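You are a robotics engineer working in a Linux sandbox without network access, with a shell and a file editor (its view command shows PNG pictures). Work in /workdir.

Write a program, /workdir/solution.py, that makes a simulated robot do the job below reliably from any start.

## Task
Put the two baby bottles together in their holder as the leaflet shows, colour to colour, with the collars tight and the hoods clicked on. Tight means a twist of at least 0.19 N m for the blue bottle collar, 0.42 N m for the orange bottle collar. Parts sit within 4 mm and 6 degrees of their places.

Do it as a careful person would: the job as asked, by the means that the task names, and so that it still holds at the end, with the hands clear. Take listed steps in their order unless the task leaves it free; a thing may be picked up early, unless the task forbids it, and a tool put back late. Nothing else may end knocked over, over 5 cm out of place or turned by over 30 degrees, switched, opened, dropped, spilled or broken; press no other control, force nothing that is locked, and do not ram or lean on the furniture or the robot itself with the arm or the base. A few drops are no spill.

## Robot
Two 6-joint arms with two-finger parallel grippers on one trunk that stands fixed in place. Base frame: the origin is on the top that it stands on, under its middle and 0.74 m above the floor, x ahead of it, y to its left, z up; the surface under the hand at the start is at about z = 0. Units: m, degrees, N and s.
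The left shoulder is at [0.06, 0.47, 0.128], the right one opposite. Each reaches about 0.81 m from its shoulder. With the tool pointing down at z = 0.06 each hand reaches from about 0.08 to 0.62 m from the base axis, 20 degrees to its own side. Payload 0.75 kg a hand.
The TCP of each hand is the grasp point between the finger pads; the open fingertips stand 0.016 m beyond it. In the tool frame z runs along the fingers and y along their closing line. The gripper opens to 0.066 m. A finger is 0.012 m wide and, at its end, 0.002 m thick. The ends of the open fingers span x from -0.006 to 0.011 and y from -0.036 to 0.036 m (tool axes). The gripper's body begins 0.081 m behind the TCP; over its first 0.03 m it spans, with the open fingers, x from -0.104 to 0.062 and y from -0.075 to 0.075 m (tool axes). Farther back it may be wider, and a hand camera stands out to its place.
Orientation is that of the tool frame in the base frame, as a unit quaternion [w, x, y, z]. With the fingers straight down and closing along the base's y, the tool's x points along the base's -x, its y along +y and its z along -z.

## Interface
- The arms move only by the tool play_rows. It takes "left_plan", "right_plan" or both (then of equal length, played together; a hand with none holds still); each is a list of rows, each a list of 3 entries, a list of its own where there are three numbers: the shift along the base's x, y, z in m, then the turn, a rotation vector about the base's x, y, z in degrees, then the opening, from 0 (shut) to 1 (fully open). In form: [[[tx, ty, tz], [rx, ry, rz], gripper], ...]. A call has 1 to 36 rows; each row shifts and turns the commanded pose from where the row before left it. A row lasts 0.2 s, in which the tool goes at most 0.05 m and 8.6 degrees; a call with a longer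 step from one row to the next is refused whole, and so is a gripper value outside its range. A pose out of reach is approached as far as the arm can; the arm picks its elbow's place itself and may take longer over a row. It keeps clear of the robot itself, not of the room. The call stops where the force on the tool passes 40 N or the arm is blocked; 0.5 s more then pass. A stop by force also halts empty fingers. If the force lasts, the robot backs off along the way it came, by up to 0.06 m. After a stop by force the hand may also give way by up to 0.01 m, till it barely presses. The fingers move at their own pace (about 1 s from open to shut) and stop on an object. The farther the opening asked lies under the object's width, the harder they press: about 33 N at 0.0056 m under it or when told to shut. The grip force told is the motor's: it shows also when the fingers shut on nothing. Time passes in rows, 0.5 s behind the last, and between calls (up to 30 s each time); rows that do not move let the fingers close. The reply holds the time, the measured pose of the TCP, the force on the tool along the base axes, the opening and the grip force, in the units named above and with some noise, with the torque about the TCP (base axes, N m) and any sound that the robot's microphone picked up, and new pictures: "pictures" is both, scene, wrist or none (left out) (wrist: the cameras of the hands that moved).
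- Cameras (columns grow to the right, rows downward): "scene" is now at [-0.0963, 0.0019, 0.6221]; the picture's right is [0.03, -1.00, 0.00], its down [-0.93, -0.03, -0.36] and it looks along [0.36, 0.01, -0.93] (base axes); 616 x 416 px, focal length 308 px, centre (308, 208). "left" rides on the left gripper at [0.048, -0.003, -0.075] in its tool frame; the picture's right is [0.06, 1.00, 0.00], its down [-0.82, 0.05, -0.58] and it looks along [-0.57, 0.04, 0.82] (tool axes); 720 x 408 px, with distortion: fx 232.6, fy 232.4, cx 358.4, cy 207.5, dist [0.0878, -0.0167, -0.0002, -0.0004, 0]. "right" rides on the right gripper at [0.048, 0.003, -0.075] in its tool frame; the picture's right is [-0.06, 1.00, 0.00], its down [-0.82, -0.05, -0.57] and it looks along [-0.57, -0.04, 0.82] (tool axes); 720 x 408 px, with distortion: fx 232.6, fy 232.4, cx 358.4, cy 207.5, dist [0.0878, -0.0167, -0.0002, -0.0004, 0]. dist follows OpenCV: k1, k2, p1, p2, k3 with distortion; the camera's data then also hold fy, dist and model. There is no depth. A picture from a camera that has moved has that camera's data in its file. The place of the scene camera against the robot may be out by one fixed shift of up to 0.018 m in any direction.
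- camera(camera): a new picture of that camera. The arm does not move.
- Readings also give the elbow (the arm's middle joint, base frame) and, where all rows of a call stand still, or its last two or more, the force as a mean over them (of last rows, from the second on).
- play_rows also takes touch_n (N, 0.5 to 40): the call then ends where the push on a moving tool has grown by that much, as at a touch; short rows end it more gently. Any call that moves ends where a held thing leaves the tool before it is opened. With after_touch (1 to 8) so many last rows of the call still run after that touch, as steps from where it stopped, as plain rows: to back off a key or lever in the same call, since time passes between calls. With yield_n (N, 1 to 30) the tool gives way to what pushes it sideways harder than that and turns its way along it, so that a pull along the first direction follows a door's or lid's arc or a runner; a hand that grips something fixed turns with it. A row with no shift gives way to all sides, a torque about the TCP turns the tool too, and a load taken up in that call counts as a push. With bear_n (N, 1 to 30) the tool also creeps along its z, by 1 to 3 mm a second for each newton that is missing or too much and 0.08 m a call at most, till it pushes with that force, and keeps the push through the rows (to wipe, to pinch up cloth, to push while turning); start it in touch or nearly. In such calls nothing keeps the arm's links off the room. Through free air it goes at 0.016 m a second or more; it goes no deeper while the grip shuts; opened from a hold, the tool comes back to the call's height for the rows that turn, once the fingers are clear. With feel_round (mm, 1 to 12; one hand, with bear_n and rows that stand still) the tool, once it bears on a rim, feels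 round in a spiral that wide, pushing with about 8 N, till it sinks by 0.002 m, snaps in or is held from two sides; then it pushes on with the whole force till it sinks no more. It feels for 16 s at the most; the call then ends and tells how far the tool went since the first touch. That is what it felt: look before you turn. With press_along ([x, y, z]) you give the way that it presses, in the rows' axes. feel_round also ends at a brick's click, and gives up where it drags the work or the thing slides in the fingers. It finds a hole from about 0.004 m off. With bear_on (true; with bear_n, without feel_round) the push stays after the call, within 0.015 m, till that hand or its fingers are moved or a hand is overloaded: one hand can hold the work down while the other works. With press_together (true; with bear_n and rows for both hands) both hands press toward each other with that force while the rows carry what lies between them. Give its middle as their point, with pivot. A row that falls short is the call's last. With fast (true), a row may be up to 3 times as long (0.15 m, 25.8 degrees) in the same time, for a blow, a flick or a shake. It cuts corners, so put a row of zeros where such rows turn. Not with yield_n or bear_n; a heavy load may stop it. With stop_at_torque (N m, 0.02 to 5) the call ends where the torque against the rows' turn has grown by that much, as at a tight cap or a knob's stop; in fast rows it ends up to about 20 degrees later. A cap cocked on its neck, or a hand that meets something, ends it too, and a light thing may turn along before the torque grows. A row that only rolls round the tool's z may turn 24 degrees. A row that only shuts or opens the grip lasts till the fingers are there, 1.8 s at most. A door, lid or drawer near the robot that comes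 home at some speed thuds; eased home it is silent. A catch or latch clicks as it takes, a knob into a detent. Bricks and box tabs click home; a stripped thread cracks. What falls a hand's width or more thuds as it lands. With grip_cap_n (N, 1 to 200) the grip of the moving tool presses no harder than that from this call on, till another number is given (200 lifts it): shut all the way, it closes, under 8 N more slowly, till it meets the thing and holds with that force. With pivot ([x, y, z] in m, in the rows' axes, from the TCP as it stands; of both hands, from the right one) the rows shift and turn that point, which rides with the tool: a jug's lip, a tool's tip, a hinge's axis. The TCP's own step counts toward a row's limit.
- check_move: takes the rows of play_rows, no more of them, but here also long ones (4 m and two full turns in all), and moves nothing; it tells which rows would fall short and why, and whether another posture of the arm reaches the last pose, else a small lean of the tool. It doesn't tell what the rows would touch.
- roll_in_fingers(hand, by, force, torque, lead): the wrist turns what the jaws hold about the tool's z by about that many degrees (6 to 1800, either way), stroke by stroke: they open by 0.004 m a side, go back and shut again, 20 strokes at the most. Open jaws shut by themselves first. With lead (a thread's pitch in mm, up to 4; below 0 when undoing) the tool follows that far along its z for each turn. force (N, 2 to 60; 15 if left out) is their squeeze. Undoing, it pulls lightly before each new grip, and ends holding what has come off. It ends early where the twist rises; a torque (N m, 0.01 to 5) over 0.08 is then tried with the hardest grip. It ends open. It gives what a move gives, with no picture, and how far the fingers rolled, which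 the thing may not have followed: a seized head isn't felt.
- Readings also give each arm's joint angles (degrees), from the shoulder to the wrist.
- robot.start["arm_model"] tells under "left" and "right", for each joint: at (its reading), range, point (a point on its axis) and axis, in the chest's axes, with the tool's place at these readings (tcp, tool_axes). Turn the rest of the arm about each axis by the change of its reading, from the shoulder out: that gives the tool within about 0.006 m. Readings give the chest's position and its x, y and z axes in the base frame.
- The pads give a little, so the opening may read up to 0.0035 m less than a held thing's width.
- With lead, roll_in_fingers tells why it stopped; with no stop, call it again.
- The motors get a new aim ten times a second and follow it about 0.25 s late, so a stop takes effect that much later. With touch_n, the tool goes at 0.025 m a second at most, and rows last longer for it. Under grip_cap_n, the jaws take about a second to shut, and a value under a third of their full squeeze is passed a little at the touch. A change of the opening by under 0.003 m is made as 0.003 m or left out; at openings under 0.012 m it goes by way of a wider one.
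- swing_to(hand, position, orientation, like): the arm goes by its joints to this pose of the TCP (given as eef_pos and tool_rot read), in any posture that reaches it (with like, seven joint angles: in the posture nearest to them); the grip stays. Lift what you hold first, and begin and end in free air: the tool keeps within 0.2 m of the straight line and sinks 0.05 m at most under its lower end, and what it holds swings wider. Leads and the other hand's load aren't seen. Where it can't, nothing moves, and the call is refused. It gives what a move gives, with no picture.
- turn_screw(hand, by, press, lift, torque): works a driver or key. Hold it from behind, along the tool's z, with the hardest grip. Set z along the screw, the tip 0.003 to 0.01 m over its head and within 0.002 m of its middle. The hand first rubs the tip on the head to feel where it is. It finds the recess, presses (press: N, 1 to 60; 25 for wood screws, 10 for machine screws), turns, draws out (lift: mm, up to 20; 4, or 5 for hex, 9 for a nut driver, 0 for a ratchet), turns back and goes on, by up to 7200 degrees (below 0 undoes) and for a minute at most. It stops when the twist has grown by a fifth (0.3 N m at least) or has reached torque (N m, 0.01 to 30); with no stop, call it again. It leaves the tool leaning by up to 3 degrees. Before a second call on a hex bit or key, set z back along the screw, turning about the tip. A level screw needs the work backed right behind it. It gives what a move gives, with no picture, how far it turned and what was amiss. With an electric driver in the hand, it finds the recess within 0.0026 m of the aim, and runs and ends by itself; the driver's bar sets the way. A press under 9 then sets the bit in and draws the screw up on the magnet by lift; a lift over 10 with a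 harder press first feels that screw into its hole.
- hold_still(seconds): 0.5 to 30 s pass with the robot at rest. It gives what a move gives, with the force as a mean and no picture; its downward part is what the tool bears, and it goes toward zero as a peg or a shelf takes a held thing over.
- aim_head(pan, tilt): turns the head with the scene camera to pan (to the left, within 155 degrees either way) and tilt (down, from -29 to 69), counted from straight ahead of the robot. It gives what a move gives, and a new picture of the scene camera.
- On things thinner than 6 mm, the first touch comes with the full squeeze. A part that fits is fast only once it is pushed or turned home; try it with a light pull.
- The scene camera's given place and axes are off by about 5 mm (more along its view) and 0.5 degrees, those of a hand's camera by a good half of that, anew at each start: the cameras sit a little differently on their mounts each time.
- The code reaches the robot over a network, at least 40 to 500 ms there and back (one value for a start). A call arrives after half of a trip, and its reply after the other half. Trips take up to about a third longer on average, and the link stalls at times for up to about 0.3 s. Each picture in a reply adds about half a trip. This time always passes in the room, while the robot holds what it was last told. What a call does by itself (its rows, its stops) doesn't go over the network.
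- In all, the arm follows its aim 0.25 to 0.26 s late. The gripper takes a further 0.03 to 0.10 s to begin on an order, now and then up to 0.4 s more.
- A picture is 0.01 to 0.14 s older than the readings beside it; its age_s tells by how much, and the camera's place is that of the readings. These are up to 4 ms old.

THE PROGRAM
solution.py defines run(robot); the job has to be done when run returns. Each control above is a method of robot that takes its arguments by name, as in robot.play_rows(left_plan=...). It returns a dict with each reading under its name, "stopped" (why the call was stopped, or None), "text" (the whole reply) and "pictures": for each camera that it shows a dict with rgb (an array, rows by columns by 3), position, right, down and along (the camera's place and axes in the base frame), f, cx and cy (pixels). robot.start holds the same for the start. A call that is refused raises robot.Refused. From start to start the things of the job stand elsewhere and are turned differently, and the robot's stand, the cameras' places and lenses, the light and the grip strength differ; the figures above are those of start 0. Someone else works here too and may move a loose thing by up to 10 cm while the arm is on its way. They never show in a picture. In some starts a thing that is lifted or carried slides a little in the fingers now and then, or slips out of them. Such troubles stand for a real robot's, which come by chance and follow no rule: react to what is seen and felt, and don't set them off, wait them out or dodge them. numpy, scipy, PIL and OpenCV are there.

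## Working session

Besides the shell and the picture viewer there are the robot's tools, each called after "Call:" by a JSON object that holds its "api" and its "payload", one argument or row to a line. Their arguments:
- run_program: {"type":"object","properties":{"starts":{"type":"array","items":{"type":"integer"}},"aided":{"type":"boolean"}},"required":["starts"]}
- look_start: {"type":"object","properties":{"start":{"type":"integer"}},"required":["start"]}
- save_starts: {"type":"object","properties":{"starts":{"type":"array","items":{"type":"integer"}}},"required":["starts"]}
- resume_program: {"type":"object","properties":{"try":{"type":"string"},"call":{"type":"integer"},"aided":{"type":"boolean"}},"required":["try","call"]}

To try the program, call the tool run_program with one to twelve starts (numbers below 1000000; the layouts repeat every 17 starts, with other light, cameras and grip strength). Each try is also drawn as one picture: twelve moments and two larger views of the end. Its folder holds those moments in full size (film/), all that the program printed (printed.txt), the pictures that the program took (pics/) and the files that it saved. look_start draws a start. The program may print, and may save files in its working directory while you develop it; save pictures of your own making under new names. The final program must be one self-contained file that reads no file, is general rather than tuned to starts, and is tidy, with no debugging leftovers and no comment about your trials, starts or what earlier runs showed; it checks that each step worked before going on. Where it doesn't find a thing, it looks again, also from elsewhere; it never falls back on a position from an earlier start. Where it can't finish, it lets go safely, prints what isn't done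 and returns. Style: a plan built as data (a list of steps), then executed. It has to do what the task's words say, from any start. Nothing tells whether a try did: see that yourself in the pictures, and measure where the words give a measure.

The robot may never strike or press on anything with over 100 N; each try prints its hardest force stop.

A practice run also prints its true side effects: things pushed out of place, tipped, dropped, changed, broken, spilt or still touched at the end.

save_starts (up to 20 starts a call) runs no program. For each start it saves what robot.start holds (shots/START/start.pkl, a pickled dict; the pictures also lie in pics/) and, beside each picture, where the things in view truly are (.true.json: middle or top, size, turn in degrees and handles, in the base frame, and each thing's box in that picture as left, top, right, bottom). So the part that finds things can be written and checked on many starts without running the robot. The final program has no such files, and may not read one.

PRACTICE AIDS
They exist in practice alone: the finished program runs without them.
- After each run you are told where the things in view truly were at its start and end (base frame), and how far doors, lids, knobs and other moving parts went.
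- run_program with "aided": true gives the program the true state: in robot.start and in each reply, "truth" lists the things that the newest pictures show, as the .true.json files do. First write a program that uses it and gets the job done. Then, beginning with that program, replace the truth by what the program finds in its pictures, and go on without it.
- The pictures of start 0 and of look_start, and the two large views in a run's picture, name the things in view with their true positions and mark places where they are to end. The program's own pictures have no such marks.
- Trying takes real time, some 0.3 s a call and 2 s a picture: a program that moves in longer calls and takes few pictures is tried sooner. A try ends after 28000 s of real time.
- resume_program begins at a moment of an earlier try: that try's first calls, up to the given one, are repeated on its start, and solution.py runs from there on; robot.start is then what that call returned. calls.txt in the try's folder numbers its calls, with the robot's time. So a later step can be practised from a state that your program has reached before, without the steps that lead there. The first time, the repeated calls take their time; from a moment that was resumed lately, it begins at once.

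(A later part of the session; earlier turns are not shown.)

```bash
cd /workdir; cat src/e_arm.py
```

```text
# ---------------------------------------------------------------- arms

LOWEST = np.radians([-172, -100, 15, -120, -102, -172])
HIGHEST = np.radians([172, 68, 170, 120, 123, 172])
STIFFNESS = np.array([43, 265, 227, 10, 37, 10.0])
SAG = np.radians([0, 0.15, 0.15, 0, 0, 0])
SLACK = np.radians([0.15, 0.12, 0.12, 0.25, 0.25, 0.25])
UPPER_ARM, FOREARM, HAND = np.array([0.05955, 0, 0.3]), 0.3, 0.1997
WIDEST = 0.066


def pointing(yaw, pitch=0.0):
    """Tool axes with the fingers leaning from straight down toward a heading."""
    return turn(yaw * Z) @ turn(-pitch * Y) @ np.diag([-1.0, 1, -1])


def camera_pose(data):
    left, _, right = np.linalg.svd(np.array([data['right'], data['down'], data['along']], float).T)
    return frame(data['position'], left @ right)


def beads(start, end, radius, count):
    """Spheres (x, y, z, radius) along a line."""
    return np.c_[np.linspace(start, end, count), np.full(count, radius)]


def hand_spheres(opening):
    half = opening / 2 / MM
    finger = [(3, 1, 9, 7), (3, 5, -5, 11), (1, 11, -24, 17), (0, 18, -48, 23), (0, 22, -75, 25)]
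    rest = [(0, -48, -97, 30), (0, 0, -97, 30), (0, 48, -97, 30), (51, 0, -86, 14), (-82, 0, -112, 32),
            (-48, 0, -122, 30), (0, 0, -140, 42), (0, 0, -175, 40)]
    return np.array([(x, side * (half + y), z, r) for side in (1, -1) for x, y, z, r in finger] + rest) * MM


class Arm:
    """One arm with its hand and camera. Joint angles are true ones unless called read or aim."""

    def __init__(self, robot, belief, hand):
        self.robot, self.belief, self.hand = robot, belief, hand
        self.side = 1 if hand == 'left' else -1
        self.shoulder = np.array([0.06, 0.47 * self.side, 0.128])
        self.offset = belief.add(np.radians([1.2, 0.8, 0.8, 2.5, 2.5, 2.5]))
        self.flex = belief.add(np.radians([0, 0.1, 0.1, 0, 0.5, 0]))
        self.slack = belief.add(SLACK)
        self.camera = Body(belief, hand)
        self.fingers = [Body(belief, 'finger', finger_shape(side)) for side in (1, -1)]
        self.read, self.held, self.sounds = None, None, []
        self.grip, self.drift = 1.0, np.zeros((2, 6))
        self.note(robot.start)
        self.aim, self.aim_sure = self.read - SAG * self.weight(self.read), False
        mount = inv(self.forward(self.read)[0]) @ camera_pose(robot.start['pictures'][hand])
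        self.camera.attach(self, mount, spread(2.5, 2, 2.5, 0.25, 0.25, 0.25))

    def forward(self, joints):
        """The tool's pose, and a point on and the direction of each joint's axis."""
        sign = -self.side
        waist = turn(sign * joints[0] * Z)
        elbow = self.shoulder + waist @ turn(joints[1] * Y) @ UPPER_ARM
        forearm = waist @ turn((joints[1] + joints[2] - np.pi / 2) * Y) @ turn(sign * joints[3] * X)
        wrist = elbow + FOREARM * forearm[:, 0]
        tool = forearm @ turn((joints[4] + np.pi / 2) * Y) @ turn(sign * joints[5] * Z)
        points = np.array([self.shoulder, self.shoulder, elbow, wrist, wrist, wrist])
        axes = np.array([sign * Z, waist[:, 1], waist[:, 1], sign * forearm[:, 0], forearm[:, 1], sign * tool[:, 2]])
        return frame(wrist + HAND * tool[:, 2], tool), points, axes

    def inverse(self, pose, stretch=0.595):
        """Joint angles for a tool pose, or None where it is out of reach."""
        sign, wrist = -self.side, apply(pose, -HAND * Z) - self.shoulder
        if not 0.1 < norm(wrist) < stretch:
            return None
        upper, crook = norm(UPPER_ARM), np.arctan2(UPPER_ARM[0], UPPER_ARM[2])
        bend = np.arccos((wrist @ wrist - upper ** 2 - FOREARM ** 2) / (2 * upper * FOREARM))
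        lean = np.arctan2(norm(wrist[:2]), wrist[2]) - np.arctan2(FOREARM * np.sin(bend), upper + FOREARM * np.cos(bend))
        rest = (turn(heading(wrist) * Z) @ turn((lean + bend - np.pi / 2) * Y)).T @ pose[:3, :3]
        way = -1 if rest[2, 2] > 0 else 1
        joints = np.array([sign * heading(wrist), lean - crook, bend + crook,
                           sign * np.arctan2(way * rest[1, 2], -way * rest[2, 2]),
                           way * np.arccos(np.clip(rest[0, 2], -1, 1)),
                           sign * np.arctan2(way * rest[0, 1], -way * rest[0, 0])])
        return joints if (joints > LOWEST).all() and (joints < HIGHEST).all() else None

    def reach(self, pose):
        joints = self.inverse(pose)
        if joints is None:
            raise Trouble(f'the {self.hand} hand cannot reach there')
        return joints

    def weight(self, joints):
        """The torque of the arm's own weight on each joint."""
        tool, points, axes = self.forward(joints)
        shoulder, elbow, wrist = points[1:4]
        masses = [(1, 0.8, 0.3 * shoulder + 0.7 * elbow), (2, 0.73, 0.37 * elbow + 0.63 * wrist),
                  (5, 0.72, apply(tool, [-0.017, 0, -0.1]))]
        return sum((np.arange(6) <= last) * np.cross(axes, centre - points)[:, 2] * -9.81 * mass
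                   for last, mass, centre in masses)

    def errors(self, joints):
        mean = self.belief.mean
        return mean[self.offset] + mean[self.slack] + mean[self.flex] * self.weight(joints)

    def joints(self):
        mean = self.belief.mean
        return self.read + mean[self.offset] + mean[self.slack] + mean[self.flex] * self.load

    def pose(self):
        return self.forward(self.joints())[0]

    def twists(self):
        _, points, axes = self.forward(self.joints())
        twists = np.zeros((6, len(self.belief.mean)))
        twists[:, self.offset] = twists[:, self.slack] = np.c_[np.cross(points, axes), axes].T
        twists[:, self.flex] = twists[:, self.offset] * self.load
        return twists

    def spheres(self, joints):
        tool, points, _ = self.forward(joints)
        hand = hand_spheres(WIDEST)
        return np.r_[np.c_[apply(tool, hand[:, :3]), hand[:, 3]], beads(points[3], points[2], 0.042, 8),
                     beads(points[2], (points[1] + points[2]) / 2, 0.045, 4)]

    def note(self, reply):
        """Takes over the readings; the tool's pose refines the rounded joint angles."""
        read = np.radians(np.delete(reply[self.hand + '_joint angles'], 2))
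        tool, points, axes = self.forward(read)
        rotation = Rotation.from_quat(np.roll(reply[self.hand + '_tool_rot'], -1)).as_matrix()
        rates = np.r_[9 * np.cross(axes, tool[:3, 3] - points).T, axes.T, np.eye(6)]
        misses = np.r_[9 * (reply[self.hand + '_eef_pos'] - tool[:3, 3]), turn_vector(rotation @ tool[:3, :3].T), [0] * 6]
        read += np.linalg.lstsq(rates, misses, rcond=None)[0]
        if self.read is not None:
            keep = np.exp(-np.sqrt(abs(read - self.read) / (20 * DEG)))
            self.belief.fade(self.slack, keep, SLACK * np.sqrt(1 - keep ** 2))
        self.read, self.load = read, self.weight(read)
        self.opening = reply[self.hand + '_opening']
        self.twist = reply[self.hand + '_ft_torque'][2]
        self.sounds += [line for line in reply.get('text', '').splitlines() if line.startswith('heard')]
        for finger, side in zip(self.fingers, (1, -1)):
            finger.attach(self, frame(side * self.opening / 2 * Y), spread(0.2, 0.1, 0.2, 0.1, 0.1, 0.1))

    def swing(self, aim):
        """Goes by the joints, which also tells the robot the aim outright."""
        pose = self.forward(aim)[0]
        reply = self.robot.swing_to(hand=self.hand, position=pose[:3, 3].tolist(),
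                                    orientation=np.roll(Rotation.from_matrix(pose[:3, :3]).as_quat(), 1).tolist(),
                                    like=np.insert(np.degrees(aim), 2, 0).tolist())
        self.aim, self.aim_sure = aim, True
        self.check(reply)

    def check(self, reply):
        self.note(reply)
        short = any('out of reach' in key for key in reply)
        if reply['stopped'] or short:
            self.aim, self.aim_sure = self.read - short * SAG * self.load, False
            raise Trouble(reply['stopped'] or f'the {self.hand} hand fell short')

    def send(self, aims, rest=1, **options):
        """Plays one row for each aim, then rows at rest."""
        aims = list(aims)
        aims += [aims[-1] if aims else self.aim] * rest
        for first in range(0, len(aims), 36):
            batch = aims[first:first + 36]
            poses = [self.forward(aim)[0] for aim in [self.aim] + batch]
            rows = [[(b[:3, 3] - a[:3, 3]).tolist(), np.degrees(turn_vector(b[:3, :3] @ a[:3, :3].T)).round(7).tolist(),
                     self.grip] for a, b in zip(poses, poses[1:])]
            reply = self.robot.play_rows(**{self.hand + '_plan': rows}, **options)
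            self.aim = batch[-1]
            self.check(reply)

    def aim_for(self, read, way):
        """The aim that brings soft, rubbing joints to these readings, each coming from one side."""
        load = self.weight(read)
        friction = np.radians([0.1, 0.15 + 0.085 * abs(load[1]), 0.25, 0.14, 0.2, 0.1])
        return read - SAG * load + way * friction - self.drift[0] * (1 + way) / 2 - self.drift[1] * (1 - way) / 2

    def follow(self, path, free=True):
        """Goes through close joint positions. In free air it eases off at the end and learns from the miss."""
        read, way, aims = self.read, np.zeros(6), []
        for joints in path:
            wanted = joints - self.errors(joints)
            moves = abs(wanted - read) > 0.04 * DEG
            read, way = np.where(moves, wanted, read), np.where(moves, np.sign(wanted - read), way)
            aims.append(self.aim_for(read, way))
        self.send(aims + aims[-1:] * 2 + [self.aim_for(read, 0.3 * way)] * free)
        if free:
            self.drift += 0.3 * np.clip(self.read - read, -0.4 * DEG, 0.4 * DEG) * [way > 0, way < 0]

    def travel(self, corners):
        """Goes along straight lines in joint space, swinging past a straight wrist."""
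        if not self.aim_sure:
            self.swing(self.aim)
        path, straight = [], False
        for start, end in zip(corners, corners[1:]):
            count = int(abs(end - start) @ [2, 1.5, 1.2, 1, 1, 0] / (6 * DEG) + abs(end - start)[5] / (5 * DEG)) + 3
            for share in (1 - np.cos(np.linspace(0, np.pi, count))) / 2:
                joints = start + share * (end - start)
                if abs(joints[4]) < 12 * DEG:
                    straight = True
                elif straight:
                    if path:
                        self.follow(path)
                    self.swing(self.aim_for(joints - self.errors(joints), np.zeros(6)))
                    path, straight = [joints], False
                else:
                    path.append(joints)
        self.follow(path)

    def glide(self, goal, step=8 * MM, free=True):
        """Moves the tool in a straight line."""
        start = self.pose()
        shift, spin = goal[:3, 3] - start[:3, 3], turn_vector(goal[:3, :3] @ start[:3, :3].T)
        count = int(max(norm(shift) / step, norm(spin) / (4 * DEG))) + 1
        self.follow([self.reach(frame(start[:3, 3] + share * shift, turn(share * spin) @ start[:3, :3]))
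                     for share in np.arange(1, count + 1) / count], free)

    def settle(self, goal, within, point=(0, 0, 0)):
        """Brings a point of the tool to its place; the wrist makes up the last small miss."""
        for _ in range(7):
            joints = self.joints()
            tool, points, axes = self.forward(joints)
            miss = apply(goal, point) - apply(tool, point)
            if abs(miss[2]) > max(within, 1.2 * MM) or norm(miss[:2]) > within + 2 * MM \
                    or norm(turn_vector(goal[:3, :3] @ tool[:3, :3].T)) > 1.2 * DEG:
                self.glide(goal)
            elif norm(miss[:2]) > within:
                rates = np.cross(axes, apply(tool, point) - points)[3:5].T
                joints[3:5] += np.linalg.lstsq(rates * [[1], [1], [0.3]], miss * [1, 1, 0.3], rcond=None)[0]
                self.follow([joints])
            else:
                return

    def bear(self, poses, force):
        """Goes through tool poses while pushing down with about that force."""
        aims = []
        for pose, push in zip(poses, np.broadcast_to(force, len(poses))):
            joints = self.reach(pose)
            _, points, axes = self.forward(joints)
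            give = np.cross(axes, pose[:3, 3] - points)[:, 2] * -push / STIFFNESS
            aims.append(self.aim_for(joints - self.errors(joints), np.zeros(6)) + give)
        self.send(aims, rest=2)

    def set_opening(self, opening, force=200):
        self.grip = opening / WIDEST
        self.send([], rest=3, grip_cap_n=force)
```

```bash
cd /workdir; cat src/f_room.py; cat dev/vt.py dev/t2.py dev/tab.py
```

```text
# ---------------------------------------------------------------- the room

MAST = beads([0, 0, 0.06], [-0.15, 0, 0.6], 0.03, 24)
FEET = [((0, 0, 0), [(58, 0), (58, 30), (45, 75), (0, 75)])] + \
       [((0.06, y, 0), [(105, 0), (105, 20), (85, 20), (85, 90), (60, 90), (60, 160), (0, 160)]) for y in (0.47, -0.47)]
FIXED = np.concatenate([Shape(turned(profile, PLAIN)).cloud + place for place, profile in FEET])
FARTHEST = 0.58
STANDING = spread(8, 8, 0.1, 0.1, 0.1, 5)


def on_table(place):
    return -0.1 < place[0] < 0.62 and abs(place[1]) < 0.7


class Room:
    """What the robot knows of the things around it, and how it looks and gets about."""

    def __init__(self, robot, shapes):
        self.robot, self.belief = robot, Belief()
        self.arms = [Arm(robot, self.belief, hand) for hand in ('left', 'right')]
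        self.head = Body(self.belief, 'scene')
        self.head.attach(None, frame(), spread(10, 10, 12, 0.5, 0.5, 0.5))
        self.things = {name: Body(self.belief, name, shape) for name, shape in shapes.items()}
        self.holder = self.things['holder']
        self.refuted = []

    def other(self, arm):
        return self.arms[arm is self.arms[0]]

    def known(self):
        return [thing for thing in self.things.values() if thing.known]

    def stack(self, thing):
        """A thing with all that sits on it."""
        return [thing] + [part for child in self.known() if child.parent is thing for part in self.stack(child)]

    # looking

    def snap(self, arm=None):
        camera = arm.camera if arm else self.head
        reply = self.robot.camera(camera=camera.name)
        data = reply['pictures'][camera.name]
        if not arm:
            camera.base = camera_pose(data)
        elif arm.hand + '_joint angles' in reply:
            arm.note(reply)
        blinds = [MAST] + [other.spheres(other.joints()) for other in self.arms if other is not arm]
        return Picture(data, camera, np.concatenate(blinds))

    def shown(self, picture):
        return self.known() + (picture.camera.parent.fingers if picture.camera.parent else [])

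    def look(self, arm=None):
        """Takes a picture, by a hand or else by the head. Gives how well each thing in view fits."""
        picture = self.snap(arm)
        fits = observe(self.belief, picture, self.shown(picture))
        astray = [thing for thing in self.things.values() if not thing.known or not thing.parent and fits.get(thing, 1) < 0.35]
        if self.spot(picture, astray):
            fits = observe(self.belief, picture, self.shown(picture))
        self.report(picture, fits)  # DEV
        return fits

    def try_at(self, picture, thing, pixel, rotation):
        """Stands a thing on the table where a pixel shows it. Gives its overlap there, and that pose."""
        camera, overlap = picture.camera.pose(), 0
        anchor, foot = thing.shape.coloured.mean(0), -(thing.shape.points @ rotation[2]).min()
        for reach in (0.5, 0.1, 0):
            ray = camera[:3, :3] @ picture.rays(pixel)[0]
            distance = (camera[2, 3] - foot - anchor @ rotation[2]) / max(-ray[2], 1e-3)
            thing.attach(None, frame(camera[:3, 3] + distance * ray - rotation @ anchor, rotation), STANDING)
            if distance < 0.05 or not on_table(thing.place()):
                return 0, thing.pose()
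            if reach:
                doubt = (reach * thing.shape.radius * picture.focal[0] / distance) ** 2 * np.eye(2)
                match = View(picture, self.shown(picture)).match(thing, doubt)
                if not match or match[0] < 0.25:
                    return 0, thing.pose()
                overlap, pixel = match[0], pixel + match[1]
        return overlap, thing.pose()

    def patches(self, picture, colour):
        count, labels, stats, _ = cv2.connectedComponentsWithStats((picture.like[colour] > 0.5).astype(np.uint8))
        found = [np.argwhere(labels == i)[::stats[i, 4] // 100 + 1, ::-1] for i in range(1, count) if stats[i, 4] >= 25]
        return found

    def explained(self, picture, patch, colour):
        paints = View(picture, self.shown(picture)).cast_others(None, picture.rays(patch))[1]
        return np.isin(paints, (colour, PLAIN, CLEAR)).mean() > 0.5

    def has_room(self, thing):
        points = apply(thing.pose(), thing.shape.cloud)
        leaflet = self.things['leaflet']
        if leaflet.known and thing is not leaflet:
            behind, aside, _ = apply(inv(leaflet.pose()), points.mean(0))
            if behind > -0.01 and abs(aside) < 0.21:
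                return False
        others = [apply(other.pose(), other.shape.cloud) for other in self.known() if other not in self.stack(thing)]
        return norm(np.concatenate(others + [FIXED])[:, :2] - points.mean(0)[:2], axis=1).min() > 0.01

    def spot(self, picture, things):
        """Looks for things anywhere in a picture. Gives those that it found."""
        before = {thing: (thing.parent, thing.local(), thing.known) for thing in things}
        offers, found = [], []
        for thing in things:
            thing.known = False
        for thing in things:
            colour = thing.shape.colour
            for patch in self.patches(picture, colour):
                if not self.explained(picture, patch, colour):
                    for rotation in resting_turns(thing.shape):
                        offers.append((*self.try_at(picture, thing, patch.mean(0), rotation), thing, patch))
                    thing.known = False
        for overlap, pose, thing, patch in sorted(offers, key=lambda offer: -offer[0]):
            if overlap > 0.45 and not thing.known and not self.explained(picture, patch, thing.shape.colour):
                thing.attach(None, pose, STANDING)
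                thing.known = self.has_room(thing) and not any(
                    thing.shape is shape and norm(pose[:3, 3] - place) < 0.015 for shape, place in self.refuted)
                found += [thing] * thing.known
                thing.score = overlap  # DEV
        for thing, (parent, local, known) in before.items():
            if thing not in found:
                thing.attach(parent, local, STANDING)
                thing.known = known
        return found

    # getting about

    def clearance(self, arm, ignore=()):
        """A function that tells how far the arm and its load are from all else, for given joint angles."""
        carried = self.stack(arm.held) if arm.held else []
        clouds = [apply(thing.pose(), thing.shape.cloud) for thing in self.known() if thing not in [*ignore, *carried]]
        tree = cKDTree(np.concatenate(clouds + [FIXED]))
        load = np.concatenate([np.zeros((0, 3))] + [apply(inv(arm.pose()) @ thing.pose(), thing.shape.cloud[::9])
                                                    for thing in carried if thing not in ignore])
        balls = np.r_[MAST, self.other(arm).spheres(self.other(arm).joints())]

        def gap(joints):
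            spheres = np.r_[arm.spheres(joints), np.c_[apply(arm.forward(joints)[0], load), np.full(len(load), 2 * MM)]]
            centres = spheres[:, :3]
            apart = [tree.query(centres, distance_upper_bound=0.1)[0], centres[:, 2] + 0.02, FARTHEST - centres[:, 0],
                     (norm(centres[:, None] - balls[:, :3], axis=2) - balls[:, 3]).min(1)]
            return (np.min(apart, 0) - spheres[:, 3]).min()

        return gap

    def go(self, arm, pose):
        """Moves a hand to a pose along the lowest way that is clear."""
        start, goal, gap = arm.joints(), arm.reach(pose), self.clearance(arm)
        ends = [(arm.forward(joints)[0][:3, 3], gap(joints)) for joints in (start, goal)]

        def raised(joints, height, farthest=0.58):
            tool = arm.forward(joints)[0]
            tool[2, 3] = max(tool[2, 3], height)
            wrist = apply(tool, -HAND * Z) - arm.shoulder
            out = min(norm(wrist[:2]), np.sqrt(max(farthest ** 2 - wrist[2] ** 2, 0.04)))
            tool[:2, 3] += unit(wrist[:2]) * out - wrist[:2]
            found = arm.inverse(tool)
            return joints if found is None else found

        def shortfall(corners):
            worst = 0
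            for a, b in zip(corners, corners[1:]):
                for joints in np.linspace(a, b, int(abs(b - a) @ [2, 2, 2, 1, 1, 0.5] / (4 * DEG)) + 2):
                    place = arm.forward(joints)[0][:3, 3]
                    wanted = min(0.025, *[there - 2 * MM + 0.15 * norm(place - end) for end, there in ends])
                    worst = max(worst, wanted - gap(joints))
            return worst

        ways = [[start, goal]] + [[start, raised(start, z), raised(goal, z), goal] for z in (0.12, 0.16, 0.2, 0.24, 0.28)]
        ways += [[start, raised(start, z), raised(start, z, out), raised(goal, z, out), raised(goal, z), goal]
                 for z in (0.22, 0.3) for out in (0.48, 0.4)]
        tried = []
        for way in ways:
            tried.append(shortfall(way))
            if tried[-1] == 0:
                break
        if min(tried) > 0.015:
            raise Trouble(f'no clear way for the {arm.hand} hand')
        way = ways[int(np.argmin(tried))]
        arm.travel(way[:1] + [b for a, b in zip(way, way[1:]) if abs(b - a).max() > 1e-6 or b is goal])

    def park(self, arm):
        pose = frame(arm.shoulder + [0.24, -0.04 * arm.side, 0.14], pointing(-10 * DEG * arm.side))
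        if norm(arm.pose()[:3, 3] - pose[:3, 3]) > 0.03:
            self.go(arm, pose)


def resting_turns(shape):
    if shape is LEAFLET_SHAPE:
        yaws = range(-30, 31, 10)
    else:
        yaws = range(0, 180, 12) if shape in (RING_SHAPE, HOLDER_SHAPE) else [0]
    return [turn(yaw * DEG * Z) for yaw in yaws]


# vision test helpers
import pickle,glob,json,time,sys
for f in sorted(glob.glob('/workdir/src/[a-d]_*.py')): exec(compile(open(f).read(),f,'exec'))
exec(open('/workdir/dev/shapes_par.py').read())
sys.path.insert(0,'/workdir/dev'); import kin
np.set_printoptions(precision=2,suppress=True,linewidth=220)
def key(n):
    k=n.split()[-1]
    return k if k in('teat','holder','ring','mug','leaflet') else n.split()[0]+' '+k
def true_pose(t):
    k=key(t['name']); c=np.array(t['centre'],float); c[2]=(sum(t['foot_top_z'])+c[2])/3-{'teat':.0205,'holder':.015,'ring':.025,'mug':.048,'leaflet':.1325,'bottle':.0575,'collar':.0085,'hood':.022}[k.split()[-1]]
    if abs(c[2])<0.001: c[2]=0
    a=t['yaw']*DEG
    if k=='leaflet': a=wrap(a+np.pi/2,np.pi); c-=turn(a*Z)@[0.0965,0,0]
    return frame(c,turn(a*Z))
def given(d):
    u,_,v=np.linalg.svd(np.array([d['right'],d['down'],d['along']],float).T); return frame(d['position'],u@v)
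def draw(pic,rgb,bodies,sc=2,fits={}):
    im=cv2.resize(np.ascontiguousarray(rgb),None,fx=sc,fy=sc,interpolation=cv2.INTER_CUBIC); v=View(pic,bodies)
    for b in bodies:
        p,n,c=v.outline(b)
        if not len(p): continue
        px=pixel_rates(pic,b,p)[0]; o=pic.find_edges(px,n,c,2)
        for u,k in zip(px,o): cv2.circle(im,tuple(np.round(((u+.5)*sc-.5)*16).astype(int)),10,(0,255,255) if abs(k)<1.2 else (255,0,255),-1,cv2.LINE_AA,4)
        if b in fits: cv2.putText(im,'%.2f/%.2f'%(fits[b],getattr(pic,'overlaps',{}).get(b,0)),tuple((px.max(0)*sc).astype(int)),0,0.4,(255,255,0),1,cv2.LINE_AA)
    return im
def mont(ims,cols=2,out='/workdir/tmp/m.png'):
    h=max(i.shape[0] for i in ims);w=max(i.shape[1] for i in ims); M=np.zeros((h*((len(ims)+cols-1)//cols),w*min(cols,len(ims)),3),np.uint8)
    for k,i in enumerate(ims): M[k//cols*h:k//cols*h+i.shape[0],k%cols*w:k%cols*w+i.shape[1]]=i
    cv2.imwrite(out,M[...,::-1])
OFF={'right':np.array([-1.07,0.03,-0.07,1.91,1.33,-1.14]),'left':np.array([-1.07,-0.25,0.08,2.76,1.53,1.28])}
def setup(r,h,truth,off=True):
    B=Belief(); tool=Body(B,'tool'); p,R=kin.fk(h,kin.q6(r,h)); d=r['pictures'][h]
    cam=Body(B,'cam'); cam.attach(tool,inv(frame(p,R))@given(d),spread(2,2,2,.25,.25,.25))
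    tool.attach(None,frame(*kin.fk(h,kin.q6(r,h)+OFF[h]*off)),spread(2,2,2,.6,.6,.6) if off else spread(10,10,10,3,3,3))
    bodies=[]
    for t in truth:
        if t['tilt']>1: return None
        b=Body(B,key(t['name']),SHAPES[key(t['name'])]); T=true_pose(t); up=T[2,3]>0
        b.attach(None,T,spread(.35,.35,.3*up,.5*up,.5*up,.3) if b.name!='mug' else spread(15,15,0,0,0,0)); bodies.append(b)
    F=[]
    for s in(1,-1):
        b=Body(B,('finger',s),SHAPES['finger',s]); b.attach(tool,frame(s*Y*r[h+'_opening']/2),spread(0,.1,0,0,0,0)); F.append(b)
    return B,Picture(d,cam,np.zeros((0,4))),bodies+F,F
import pickle,glob,json,time,sys
for f in sorted(glob.glob('/workdir/src/[a-f]_*.py')): exec(compile(open(f).read(),f,'exec'))
exec(open('/workdir/dev/vt.py').read().split("shapes_par.py').read())")[1])
from tab import truth
SH={'holder':HOLDER_SHAPE,'leaflet':LEAFLET_SHAPE,'mug':MUG_SHAPE,'ring':RING_SHAPE,'teat':TEAT_SHAPE,'teat 2':TEAT_SHAPE}
for n,c in(('blue',BLUE),('orange',ORANGE)): SH.update({n+' bottle':bottle_shape(c),n+' collar':collar_shape(c),n+' hood':hood_shape(c)})
class Fake:
    def __init__(s,r): s.start=r
    def camera(s,camera): return s.start
def one(s):
    r=pickle.load(open(f'shots/{s}/start.pkl','rb')); R=Room(Fake(r),SH); out=[]
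    R.report=lambda p,f:out.append((p,f)); t=time.time()
    R.spot(R.snap(),[R.things['leaflet']]); R.look(); t=time.time()-t; T=truth(s); o=[]
    for n,b in R.things.items():
        c=[true_pose(x) for x in T if key(x['name'])==n.replace(' 2','')]
        if not b.known: o.append(n.upper()+' MISSING'); continue
        if c:
            e=min(norm(x[:2,3]-b.place()[:2]) for x in c)*1000
            if e>25 or b.score<0.6 or n=='leaflet': o.append(f'{n} {e:.0f}mm {b.score:.2f}/{out[0][1].get(b,-1):.2f}'+(f' {wrap(heading(b.pose()[:,0])-heading(c[0][:,0]))/DEG:.0f}deg' if n=='leaflet' else ''))
        else: o.append(f'{n} extra {b.place()} {b.score:.2f}')
    print(s,round(t,1),'; '.join(o),flush=True)
    p,f=out[0]; im=draw(p,r['pictures']['scene']['rgb'],R.known(),sc=1.5,fits=f); C=apply(inv(p.camera.pose()),p.blinds[:,:3])
    for c,rad in zip(C,p.blinds[:,3]):
        if c[2]>0.05: cv2.circle(im,tuple((p.project(c)*1.5).astype(int)),int(rad/c[2]*p.focal[0]*1.5),(255,80,80),1)
    return im
from multiprocessing import Pool
with Pool(2) as P: ims=P.map(one,list(map(int,sys.argv[1:])),1)
mont(ims[:4])
import json,glob,numpy as np,sys
sys.path.insert(0,'dev')
from kin import *
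def truth(s):
    T={}
    for f in sorted(glob.glob(f'shots/{s}/**/*.true.json',recursive=True)):
        d=json.load(open(f)); d=d if isinstance(d,list) else d.get('things',d)
        for t in d: T[(t['name'],tuple(t['centre']))]=t
    return list(T.values())
def pitch(h,xy,z):
    d=np.hypot(xy[0]-0.06,xy[1]-0.47*SIDE[h])
    for p in range(0,91,5):
        a=np.radians(p)
        if np.hypot(d-0.2*np.sin(a),z+0.2*np.cos(a)-0.128)<0.59: return p
    return 99
if __name__=='__main__':
  for s in range(17):
    T=truth(s); H=[t for t in T if 'holder' in t['name']][0]; a=np.radians(H['yaw']); u=np.array([np.cos(a),np.sin(a)]); u*=np.sign(u[1])
    S={'blue':np.array(H['centre'][:2])+0.06*u,'orange':np.array(H['centre'][:2])-0.06*u}
    o=[]
    for t in T:
        n=t['name']; k=n.split()[-1]
        if k in('holder','leaflet','mug'): continue
        for c in ([n.split()[0]] if k!='teat' else ['blue','orange']):
            P={h:max(pitch(h,t['centre'],0.15 if k=='bottle' else 0.09),pitch(h,S[c],0.14 if k in('bottle','ring') else 0.19)) for h in SIDE}; h=min(P,key=P.get)
            o.append(f'{c[0]}{k[:3]}:{h[0]}{P[h]}')
    print(s,H['centre'][:2],' '.join(o),'tight',pitch('left',S['orange'],0.18))
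```

```bash
cd /workdir; cat dev/head.py dev/kin.py dev/arm0.py dev/exp10.py dev/exp11.py dev/exp12.py dev/exp13.py
```

```text
import numpy as np, pickle, os, time
from scipy.spatial.transform import Rotation as Rot
LOG=[]
def q2R(q): return Rot.from_quat([q[1],q[2],q[3],q[0]]).as_matrix()
def down(yaw,pitch=0,roll=0):
    return Rot.from_euler('ZYZ',[yaw,-pitch,roll],degrees=True).as_matrix()@np.diag([-1.,1,-1])
class X:
    def __init__(s,robot):
        s.robot=robot; s.r=st=robot.start
        s.cmd={h:[np.array(st[h+'_eef_pos']),q2R(st[h+'_tool_rot'])] for h in ('left','right')}
        s.g={'left':1,'right':1}
    def go(s,h,p,R,g=None,pic=None,tag='',step=0.03,still=2,quiet=False,**kw):
        cmd=s.cmd
        if g is None: g=s.g[h]
        s.g[h]=g
        p=np.array(p,float)
        d=p-cmd[h][0]; rv=Rot.from_matrix(R@cmd[h][1].T).as_rotvec(degrees=True)
        n=int(max(1,np.ceil(np.linalg.norm(d)/step),np.ceil(np.linalg.norm(rv)/8)))
        rows=[[list(d/n),list(rv/n),g]]*n+[[[0,0,0],[0,0,0],g]]*still
        kw[h+'_plan']=rows
        if pic: kw['pictures']=pic
        s.r=r=s.robot.play_rows(**kw)
        cmd[h]=[p,R]
        e=np.array(r[h+'_eef_pos'])-p; er=Rot.from_matrix(q2R(r[h+'_tool_rot'])@R.T).as_rotvec(degrees=True)
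        if not quiet: print(len(LOG),tag,h[0],np.round(p,4),'err',np.round(e*1000,1),np.round(er,1),r['stopped'],r[h+'_force'])
        LOG.append((tag,h,p,R,r))
        return r
def run(robot):
    try: main(X(robot))
    finally: pickle.dump(LOG,open('log.pkl','wb'))
import numpy as np
def rx(a): c,s=np.cos(a),np.sin(a); return np.array([[1,0,0],[0,c,-s],[0,s,c]])
def ry(a): c,s=np.cos(a),np.sin(a); return np.array([[c,0,s],[0,1,0],[-s,0,c]])
def rz(a): c,s=np.cos(a),np.sin(a); return np.array([[c,-s,0],[s,c,0],[0,0,1]])
SIDE={'left':1,'right':-1}
def fk(h,q,full=False):
    s=-SIDE[h]; q=np.radians(q)
    p0=np.array([0.06,-s*0.47,0.128])
    R1=rz(s*q[0]); R2=R1@ry(q[1]); p2=p0+R2@[0.05955,0,0.3]
    R3=R2@ry(q[2]-np.pi/2); p3=p2+R3[:,0]*0.3
    R4=R3@rx(s*q[3]); R5=R4@ry(q[4]); R6=R5@rx(s*q[5])
    p=p3+R6[:,0]*0.1997; R=R6@ry(np.pi/2)
    if full: return p,R,np.array([p0,p0,p2,p3,p3,p3]),np.array([[0,0,s],R1[:,1],R1[:,1],s*R3[:,0],R4[:,1],s*R6[:,0]])
    return p,R
def q6(r,h): q=r[h+'_joint angles']; return np.array(q[:2]+q[3:],float)
def gtorque(h,q):
    p,R,P,A=fk(h,q,True)
    M=[(1,0.8,(P[1]+P[2])/2+0.2*(P[2]-P[1])),(2,0.32,P[2]+(P[3]-P[2])*0.35),(3,0.41,P[2]+(P[3]-P[2])*0.84),(4,0.12,P[3]+R[:,2]*0.047),(5,0.6,P[3]+R[:,2]*0.11-R[:,0]*0.02)]
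    return np.array([sum(A[j]@np.cross(c-P[j],[0,0,-9.81*m]) for l,m,c in M if l>=j) for j in range(6)])
def ik(h,p,R):
    s=-SIDE[h]; w=p-0.1997*R[:,2]-[0.06,-s*0.47,0.128]
    a=np.arctan2(w[1],w[0]); r=np.hypot(w[0],w[1]); d=np.hypot(r,w[2]); L1=np.hypot(0.05955,0.3); b=np.arctan2(0.05955,0.3)
    c=(d*d-L1*L1-0.09)/(0.6*L1)
    if abs(c)>1: return None
    e=np.arccos(c); q2=np.arctan2(r,w[2])-np.arctan2(0.3*np.sin(e),L1+0.3*np.cos(e))-b; q3=e+b
    M=(rz(a)@ry(q2+q3-np.pi/2)).T@R@ry(-np.pi/2)
    return np.degrees([s*a,q2,q3,s*np.arctan2(M[1,0],-M[2,0]),np.arccos(np.clip(M[0,0],-1,1)),s*np.arctan2(M[0,1],M[0,2])])
ik0=ik
def ik(h,p,R):
    q=ik0(h,p,R)
    if q is not None and abs(q[3])>90: q[3]-=180*np.sign(q[3]); q[4]*=-1; q[5]-=180*np.sign(q[5])
    return q
np.set_printoptions(precision=2,suppress=True,linewidth=200)
def fine_q(r,h):
    q=q6(r,h); p,R,P,A=fk(h,q,True); J=np.c_[np.cross(A,p-P)*1000*np.pi/180,A].T
    e=np.r_[(np.array(r[h+'_eef_pos'])-p)*1000,Rot.from_matrix(q2R(r[h+'_tool_rot'])@R.T).as_rotvec(degrees=True)]
    W=np.diag(1/np.array([.08]*3+[.04]*3)**2)
    return q+np.linalg.solve(J.T@W@J+np.eye(6)/.04**2,J.T@W@e)
def quat(R): q=Rot.from_matrix(R).as_quat(); return [q[3],q[0],q[1],q[2]]
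def extra(r): return [x for x in r['text'].split('\n') if not x.startswith(('left_','right_','time_s','chest','head','left joints','right joints','pictures','stops so'))]
BAND=np.array([0.08,0.6,0.27,0.13,0.22,0.1])
OFF={'right':np.array([-1.07,0.03,-0.07,1.91,1.33,-1.14]),'left':np.array([-1.07,-0.25,0.08,2.76,1.53,1.28])}
COR=np.array([0.0035,0,0])
class Arm:
    def __init__(s,rb,h):
        s.rb=rb;s.h=h;s.r=r=rb.start; s.q=fine_q(r,h); s.b=np.zeros((2,6)); s.g=1 if r[h+'_grip_force']<2 else 0
        s.qc=s.q-np.array([0,.15,.15,0,0,0])*gtorque(h,s.q)
    def sync(s):
        p,R=fk(s.h,s.qc); s.take(s.rb.swing_to(hand=s.h,position=list(p),orientation=quat(R)))
    def take(s,r,tag=''):
        s.r=r; s.q=fine_q(r,s.h); LOG.append((tag,s.h,*fk(s.h,s.qc),r))
        if extra(r): print('   !!',len(LOG),extra(r))
        if 'commanded pose is now' in r['text']: s.qc=s.q.copy()
        return r
    def play(s,Q,still=1,tag='',**kw):
        rows=[]; p0,R0=fk(s.h,s.qc)
        for q in Q:
            p,R=fk(s.h,q); rows.append([list(p-p0),list(Rot.from_matrix(R@R0.T).as_rotvec(degrees=True)),s.g]); p0,R0=p,R; s.qc=q
        kw[s.h+'_plan']=rows+[[[0,0,0],[0,0,0],s.g]]*still
        return s.take(s.rb.play_rows(**kw),tag)
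    def pose(s):
        p,R=fk(s.h,s.q+OFF[s.h]); return p+COR,R
    def lag(s,q,d):
        t=gtorque(s.h,q); band=np.array([.1,.15+.085*t[1],.25,.14,.2,.1])
        return np.array([0,.15,.15,0,0,0])*t-d*band+s.b[0]*(1+d)/2+s.b[1]*(1-d)/2
    def go(s,p,R,step=0.025,relax=True,**kw):
        p=np.array(p,float); p0,R0=s.pose(); rv=Rot.from_matrix(R@R0.T).as_rotvec()
        n=int(max(1,np.ceil(np.linalg.norm(p-p0)/step),np.ceil(np.degrees(np.linalg.norm(rv))/6)))
        Q=[]; ql=s.q; d=np.zeros(6)
        for u in np.arange(1,n+1)/n:
            q=ik(s.h,p0+(p-p0)*u-COR,Rot.from_rotvec(rv*u).as_matrix()@R0)-OFF[s.h]
            m=np.abs(q-ql)>0.05; d=np.where(m,np.sign(q-ql),d); ql=np.where(m,q,ql)
            Q.append(ql-s.lag(ql,d))
        if relax: Q+=[Q[-1],Q[-1],ql-s.lag(ql,d*0.3)]
        r=s.play(Q,**kw)
        if relax and not r['stopped']:
            e=np.clip(s.q-ql,-.4,.4)*0.35; s.b[0]+=e*(d>0); s.b[1]+=e*(d<0)
        return r
    def servo(s,p,R,tol=0.0006,n=8,**kw):
        E=[]
        for i in range(n):
            s.go(p,R,**kw); e=s.pose()[0]-p; E.append(np.round(e*1000,1).tolist())
            if np.abs(e*[1,1,.4]).max()<tol: break
        print('servo',s.h[0],np.round(p,3).tolist(),len(E),E[0],E[-1])
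    def grip(s,g,**kw):
        s.g=g; r=s.play([],still=3,**kw); print('grip',r[s.h+'_opening'],r[s.h+'_grip_force']); return r
    def look(s,*names,tag=''):
        r=s.play([],still=2,pictures='both',tag=tag)
        T=[t for t in r['truth'] if any(n in t['name'] for n in names)]
        print('look',len(LOG)-1,tag,np.round(s.pose()[0],4).tolist(),r[s.h+'_mean force'],[(t['name'],t['centre'],t['yaw'],t['tilt']) for t in T])
        return T
def run(robot):
    try: main(robot,Arm(robot,'left'),Arm(robot,'right'))
    finally: pickle.dump(LOG,open('log.pkl','wb'))

def near(T,xy): return min(T,key=lambda t:np.hypot(*(np.array(t['centre'][:2])-xy)))
def park(A): A.go([0.22,0.33*SIDE[A.h],0.28],down(-50*SIDE[A.h]))
def pick(A,name,xy,z,top,yaw,cap=200,g0=1):
    D=down(yaw); A.g=g0
    A.go(list(xy)+[0.22],D); A.servo(list(xy)+[top+0.025],D,tol=0.001); A.servo(list(xy)+[z],D,step=0.01); A.look(name)
    A.grip(0,grip_cap_n=cap); A.look(name,tag='gripped'); A.go(list(xy)+[0.22],D)
def align(A,name,xy,z,yaw):
    D=down(yaw); xy=np.array(xy); A.go(list(xy)+[max(z,0.21)],D); A.servo(list(xy)+[z+0.004],D,tol=0.001)
    t=near(A.look(name),xy); aim=xy-(t['centre'][:2]-A.pose()[0][:2])
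    A.servo(list(aim)+[z],D); t=near(A.look(name),xy); aim2=xy-(t['centre'][:2]-A.pose()[0][:2])
    return list((aim+aim2)/2)
def lower(A,aim,zs,yaw,fmax=14):
    for z in zs:
        r=A.go(aim+[z],down(yaw),step=0.003,relax=False,still=2); print('  low',round(z,4),(A.pose()[0]-(aim+[0]))*1000,r.get(A.h+'_mean force'))
        if r['stopped'] or r[A.h+'_force'][2]>fmax: break
def leave(A,name,yaw,g=1):
    A.servo(A.pose()[0]+[0,0,0.0005],down(yaw),n=1,relax=False); A.grip(g); p=A.pose()[0]; A.go(p+[0,0,0.05],down(yaw),step=0.01); A.look(name,'holder','baby',tag='left'); A.go([p[0],p[1],0.22],down(yaw))
def roll(A,by,dz=0,per=8,**kw):
    n=int(max(np.ceil(abs(by)/per),np.ceil(abs(dz)/0.003))); p,R=fk(A.h,A.qc); Q=[]
    for i in range(n):
        q=ik(A.h,p+[0,0,dz*(i+1)/n],R); q[5]+=by*(i+1)/n; Q.append(q)
    return A.play(Q,**kw)
def brief(A,*names):
    r=A.rb.camera(camera='scene'); print('    ',[(t['centre'],t['yaw'],t['tilt']) for t in r['truth'] if any(n in t['name'] for n in names)])
QC=np.array( [82.45740750845246, 27.488775230898618, 71.66469761955511, -2.056246733008541, 78.35809233644551, 91.2192364322334] )
def push(A,p,F,q6):
    q=ik(A.h,np.array(p)-COR,down(0))-OFF[A.h]; q[5]=q6
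    pp,R,P,Ax=fk(A.h,q,True); tau=np.cross(Ax,pp-P)@[0,0,-F]
    return q+np.array([0,.15,.15,0,0,0])*(tau-gtorque(A.h,q))
def main(rb,L,R):
    A=R; n='blue bottle collar'; A.qc=QC; print(A.q,QC)
    p=[0.138,0.016,0.1305]; q6=QC[5]
    A.play([push(A,p,0,q6)],still=2); A.grip(1); a=(A.q[5]+150)/2; roll(A,-a); roll(A,-a); A.servo(p,A.pose()[1]); A.grip(0); q6=A.qc[5]
    for F in (10,17,24,30,35,40,45):
        A.play([push(A,p,F,q6)],still=2)
        for k in range(3):
            r=A.play([push(A,p,F,q6+3*(i+1)) for i in range(4)],still=2); q6+=12
            print(F,r['right_ft_torque'][2],r.get('right_mean force'),(A.qc-A.q),A.pose()[0]*1000,end=''); brief(A,n,'blue baby')
            if r['stopped']: return
QC=np.array( [82.45740750845246, 27.488775230898618, 71.66469761955511, -2.056246733008541, 78.35809233644551, 91.2192364322334] )
ik0=ik
def ik(h,p,R):
    q=ik0(h,p,R)
    if abs(q[3])>90: q[3]-=180*np.sign(q[3]); q[4]*=-1; q[5]-=180*np.sign(q[5])
    return q
def main(rb,L,R):
    A=R; n='blue bottle collar'; A.qc=QC
    p=[0.138,0.016,0.1305]
    A.servo(p,A.pose()[1],n=1); A.grip(1); a=(A.q[5]+150)/2; roll(A,-a); roll(A,-a); A.servo(p,A.pose()[1])
    L.sync(); D=down(-82,75); c=np.array([0.136,0.015,0.066]); u=D[:,2]*[1,1,0]
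    L.go([0.11,0.16,0.25],down(-82,30))
    q=ik('left',c-0.07*u+[0,0,0.05]-COR,D)-OFF['left']; print(q); L.qc=q; pp,RR=fk('left',q)
    L.take(rb.swing_to(hand='left',position=list(pp),orientation=quat(RR),like=[q[0],q[1],0,*q[2:]])); print(L.q)
    L.servo(c-0.07*u,D); L.look('blue baby'); L.servo(c,D,step=0.01); L.look('blue baby'); L.grip(0,grip_cap_n=200); L.look('blue baby',n); A.grip(0); A.look(n)
    for k in range(22):
        r=roll(A,2,per=1,still=2); print(r['right_ft_torque'][2],r['left_ft_torque'][2],round((A.qc-A.q)[5],2),round(A.q[5],1),end=''); brief(A,n,'blue baby')
        if r['stopped']: break
    L.look('blue baby')
QC= {'right': [82.50702364726277, 25.402863469417177, 71.16077678198255, -2.3152003028227193, 78.6089452442327, -105.24101977189027], 'left': [81.24381197844194, 18.009282781038365, 138.23258030924472, -5.033409919134726, -53.88165253568769, -0.3078600680615864]}
down0=down
def down(yaw,pitch=0): return down0(*yaw) if isinstance(yaw,tuple) else down0(yaw,pitch)
def push(A,p,F,q6):
    q=ik(A.h,np.array(p)-COR,down(0))-OFF[A.h]; q[5]=q6
    pp,R,P,Ax=fk(A.h,q,True); tau=np.cross(Ax,pp-P)@[0,0,-F]
    return q+np.array([0,.15,.15,0,0,0])*(tau*1.5-gtorque(A.h,q))
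def main(rb,L,R):
    for A in(L,R): A.qc=np.array(QC[A.h])
    roll(R,-4); R.grip(1); L.grip(1); R.go(R.pose()[0]+[0,0,0.08],R.pose()[1]); R.go([0.15,-0.05,0.23],down(80)); park(R)
    p,D=L.pose(); L.go(p+[0,0.07,0],D); L.go(p+[0,0.07,0.08],D)
    q=ik('left',np.array([0.11,0.16,0.25]),down(-82,30)); L.qc=q; pp,RR=fk('left',q)
    L.take(rb.swing_to(hand='left',position=list(pp),orientation=quat(RR),like=[q[0],q[1],0,*q[2:]]))
    A=L; n='blue bottle hood'
    pick(A,n,[0.247,0.182],0.022,0.044,-57,cap=200)
    xy=A.look('blue bottle collar')[0]['centre'][:2]
    aim=align(A,n,xy,0.19,-80); A.servo(aim+[0.16],down(-80)); A.look(n)
    for z in np.arange(0.154,0.118,-0.003):
        r=A.go(aim+[z],down(-80),step=0.003,relax=False,still=2); print('  low',round(z,4),(A.pose()[0]-(aim+[0]))*1000,r.get(A.h+'_mean force'),end=''); brief(A,n,'blue bottle collar')
        if r['stopped'] or r[A.h+'_force'][2]>30 or 'click' in r['text']: break
    print(r['text']); print([k for k in r])
    leave(A,n,-80)
    n='orange bottle collar'; pick(A,n,[0.151,0.319],0.021,0.017,(-59,15))
    xy=near(A.look('teat'),[0.13,-0.1])['centre'][:2]; Y=(-83,15)
    A.go([0.2,0.1,0.22],down(Y))
    aim=align(A,n,xy,0.187,Y); A.servo(aim+[0.16],down(Y)); A.look(n); lower(A,aim,[0.15,0.145,0.141,0.138,0.135],Y); A.look(n); leave(A,n,Y); A.go([0.2,0.1,0.24],down(Y)); park(A); A.look(n,'ring')
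K=np.radians([43,265,227,10,37,10])
def push(A,p,F,q6):
    q=ik(A.h,np.array(p)-COR,down(0))-OFF[A.h]; q[5]=q6
    pp,R,P,Ax=fk(A.h,q,True); tau=np.cross(Ax,pp-P)@[0,0,-F]
    return q+tau/K-np.array([0,.15,.15,0,0,0])*gtorque(A.h,q)
def swing(A,p,R):
    q=ik(A.h,np.array(p)-COR,R)-OFF[A.h]; A.qc=q; pp,RR=fk(A.h,q)
    A.take(A.rb.swing_to(hand=A.h,position=list(pp),orientation=quat(RR),like=[q[0],q[1],0,*q[2:]])); print('swing',q,A.q)
def main(rb,L,R):
    L.sync(); R.sync(); A=R; n='orange bottle collar'; xy=[0.131,-0.098]; z=0.138
    A.go(xy+[0.22],down(79)); roll(A,-160); D=A.pose()[1]; A.servo(xy+[0.18],D); A.look(n)
    for s in range(3):
        A.servo(xy+[z],D,step=0.01); A.look(n); A.grip(0,grip_cap_n=200); q6=A.qc[5]
        A.play([push(A,xy+[z],15,q6)],still=2)
        for k in range(8):
            r=A.play([push(A,xy+[z-0.0004*(i+1)/5],15,q6+8*(i+1)) for i in range(5)],still=2); q6+=40; z-=0.0004
            print(r['right_ft_torque'][2],r.get('right_mean force')[2],round((A.qc-A.q)[5],2),A.pose()[0]*1000,end=''); brief(A,n,'orange baby','ring')
            if (A.qc-A.q)[5]>1.45 and s>0: break
        A.play([push(A,xy+[z],0,q6-1)],still=2); A.grip(1); z=A.pose()[0][2]
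        if k<7: break
        roll(A,-160); roll(A,-160)
    A.go(xy+[0.19],A.pose()[1]); roll(A,-A.q[5]); A.look(n,'ring'); A.go([0.12,-0.18,0.24],down(80,30))
    D=down(84,75); c=np.array(xy+[0.062]); u=D[:,2]*[1,1,0]
    swing(A,c-0.05*u+[0,0,0.12],D); A.go(c-0.045*u+[0,0,0.04],D); A.look(n); A.go(c-0.04*u,D); A.servo(c,D,step=0.01); A.look(n,'ring'); A.grip(0); A.look(n,'ring')
    A=L; D=down(-63,15); A.go([0.2,0.1,0.24],D); A.go(xy+[0.19],D); A.look(n); A.servo(xy+[0.131],D,step=0.01); A.look(n); A.grip(0,grip_cap_n=200); p,R0=fk('left',A.qc)
    for k in range(1,25):
        r=A.play([ik('left',p,rz(np.radians(-2*k))@R0)],still=2); print(r['left_ft_torque'],r['right_ft_torque'][2],round((A.qc-A.q)[5],2),end=''); brief(A,n,'orange baby','ring')
        if r['stopped'] or abs((A.qc-A.q)[5])>5.5: break
    A.look(n)
```

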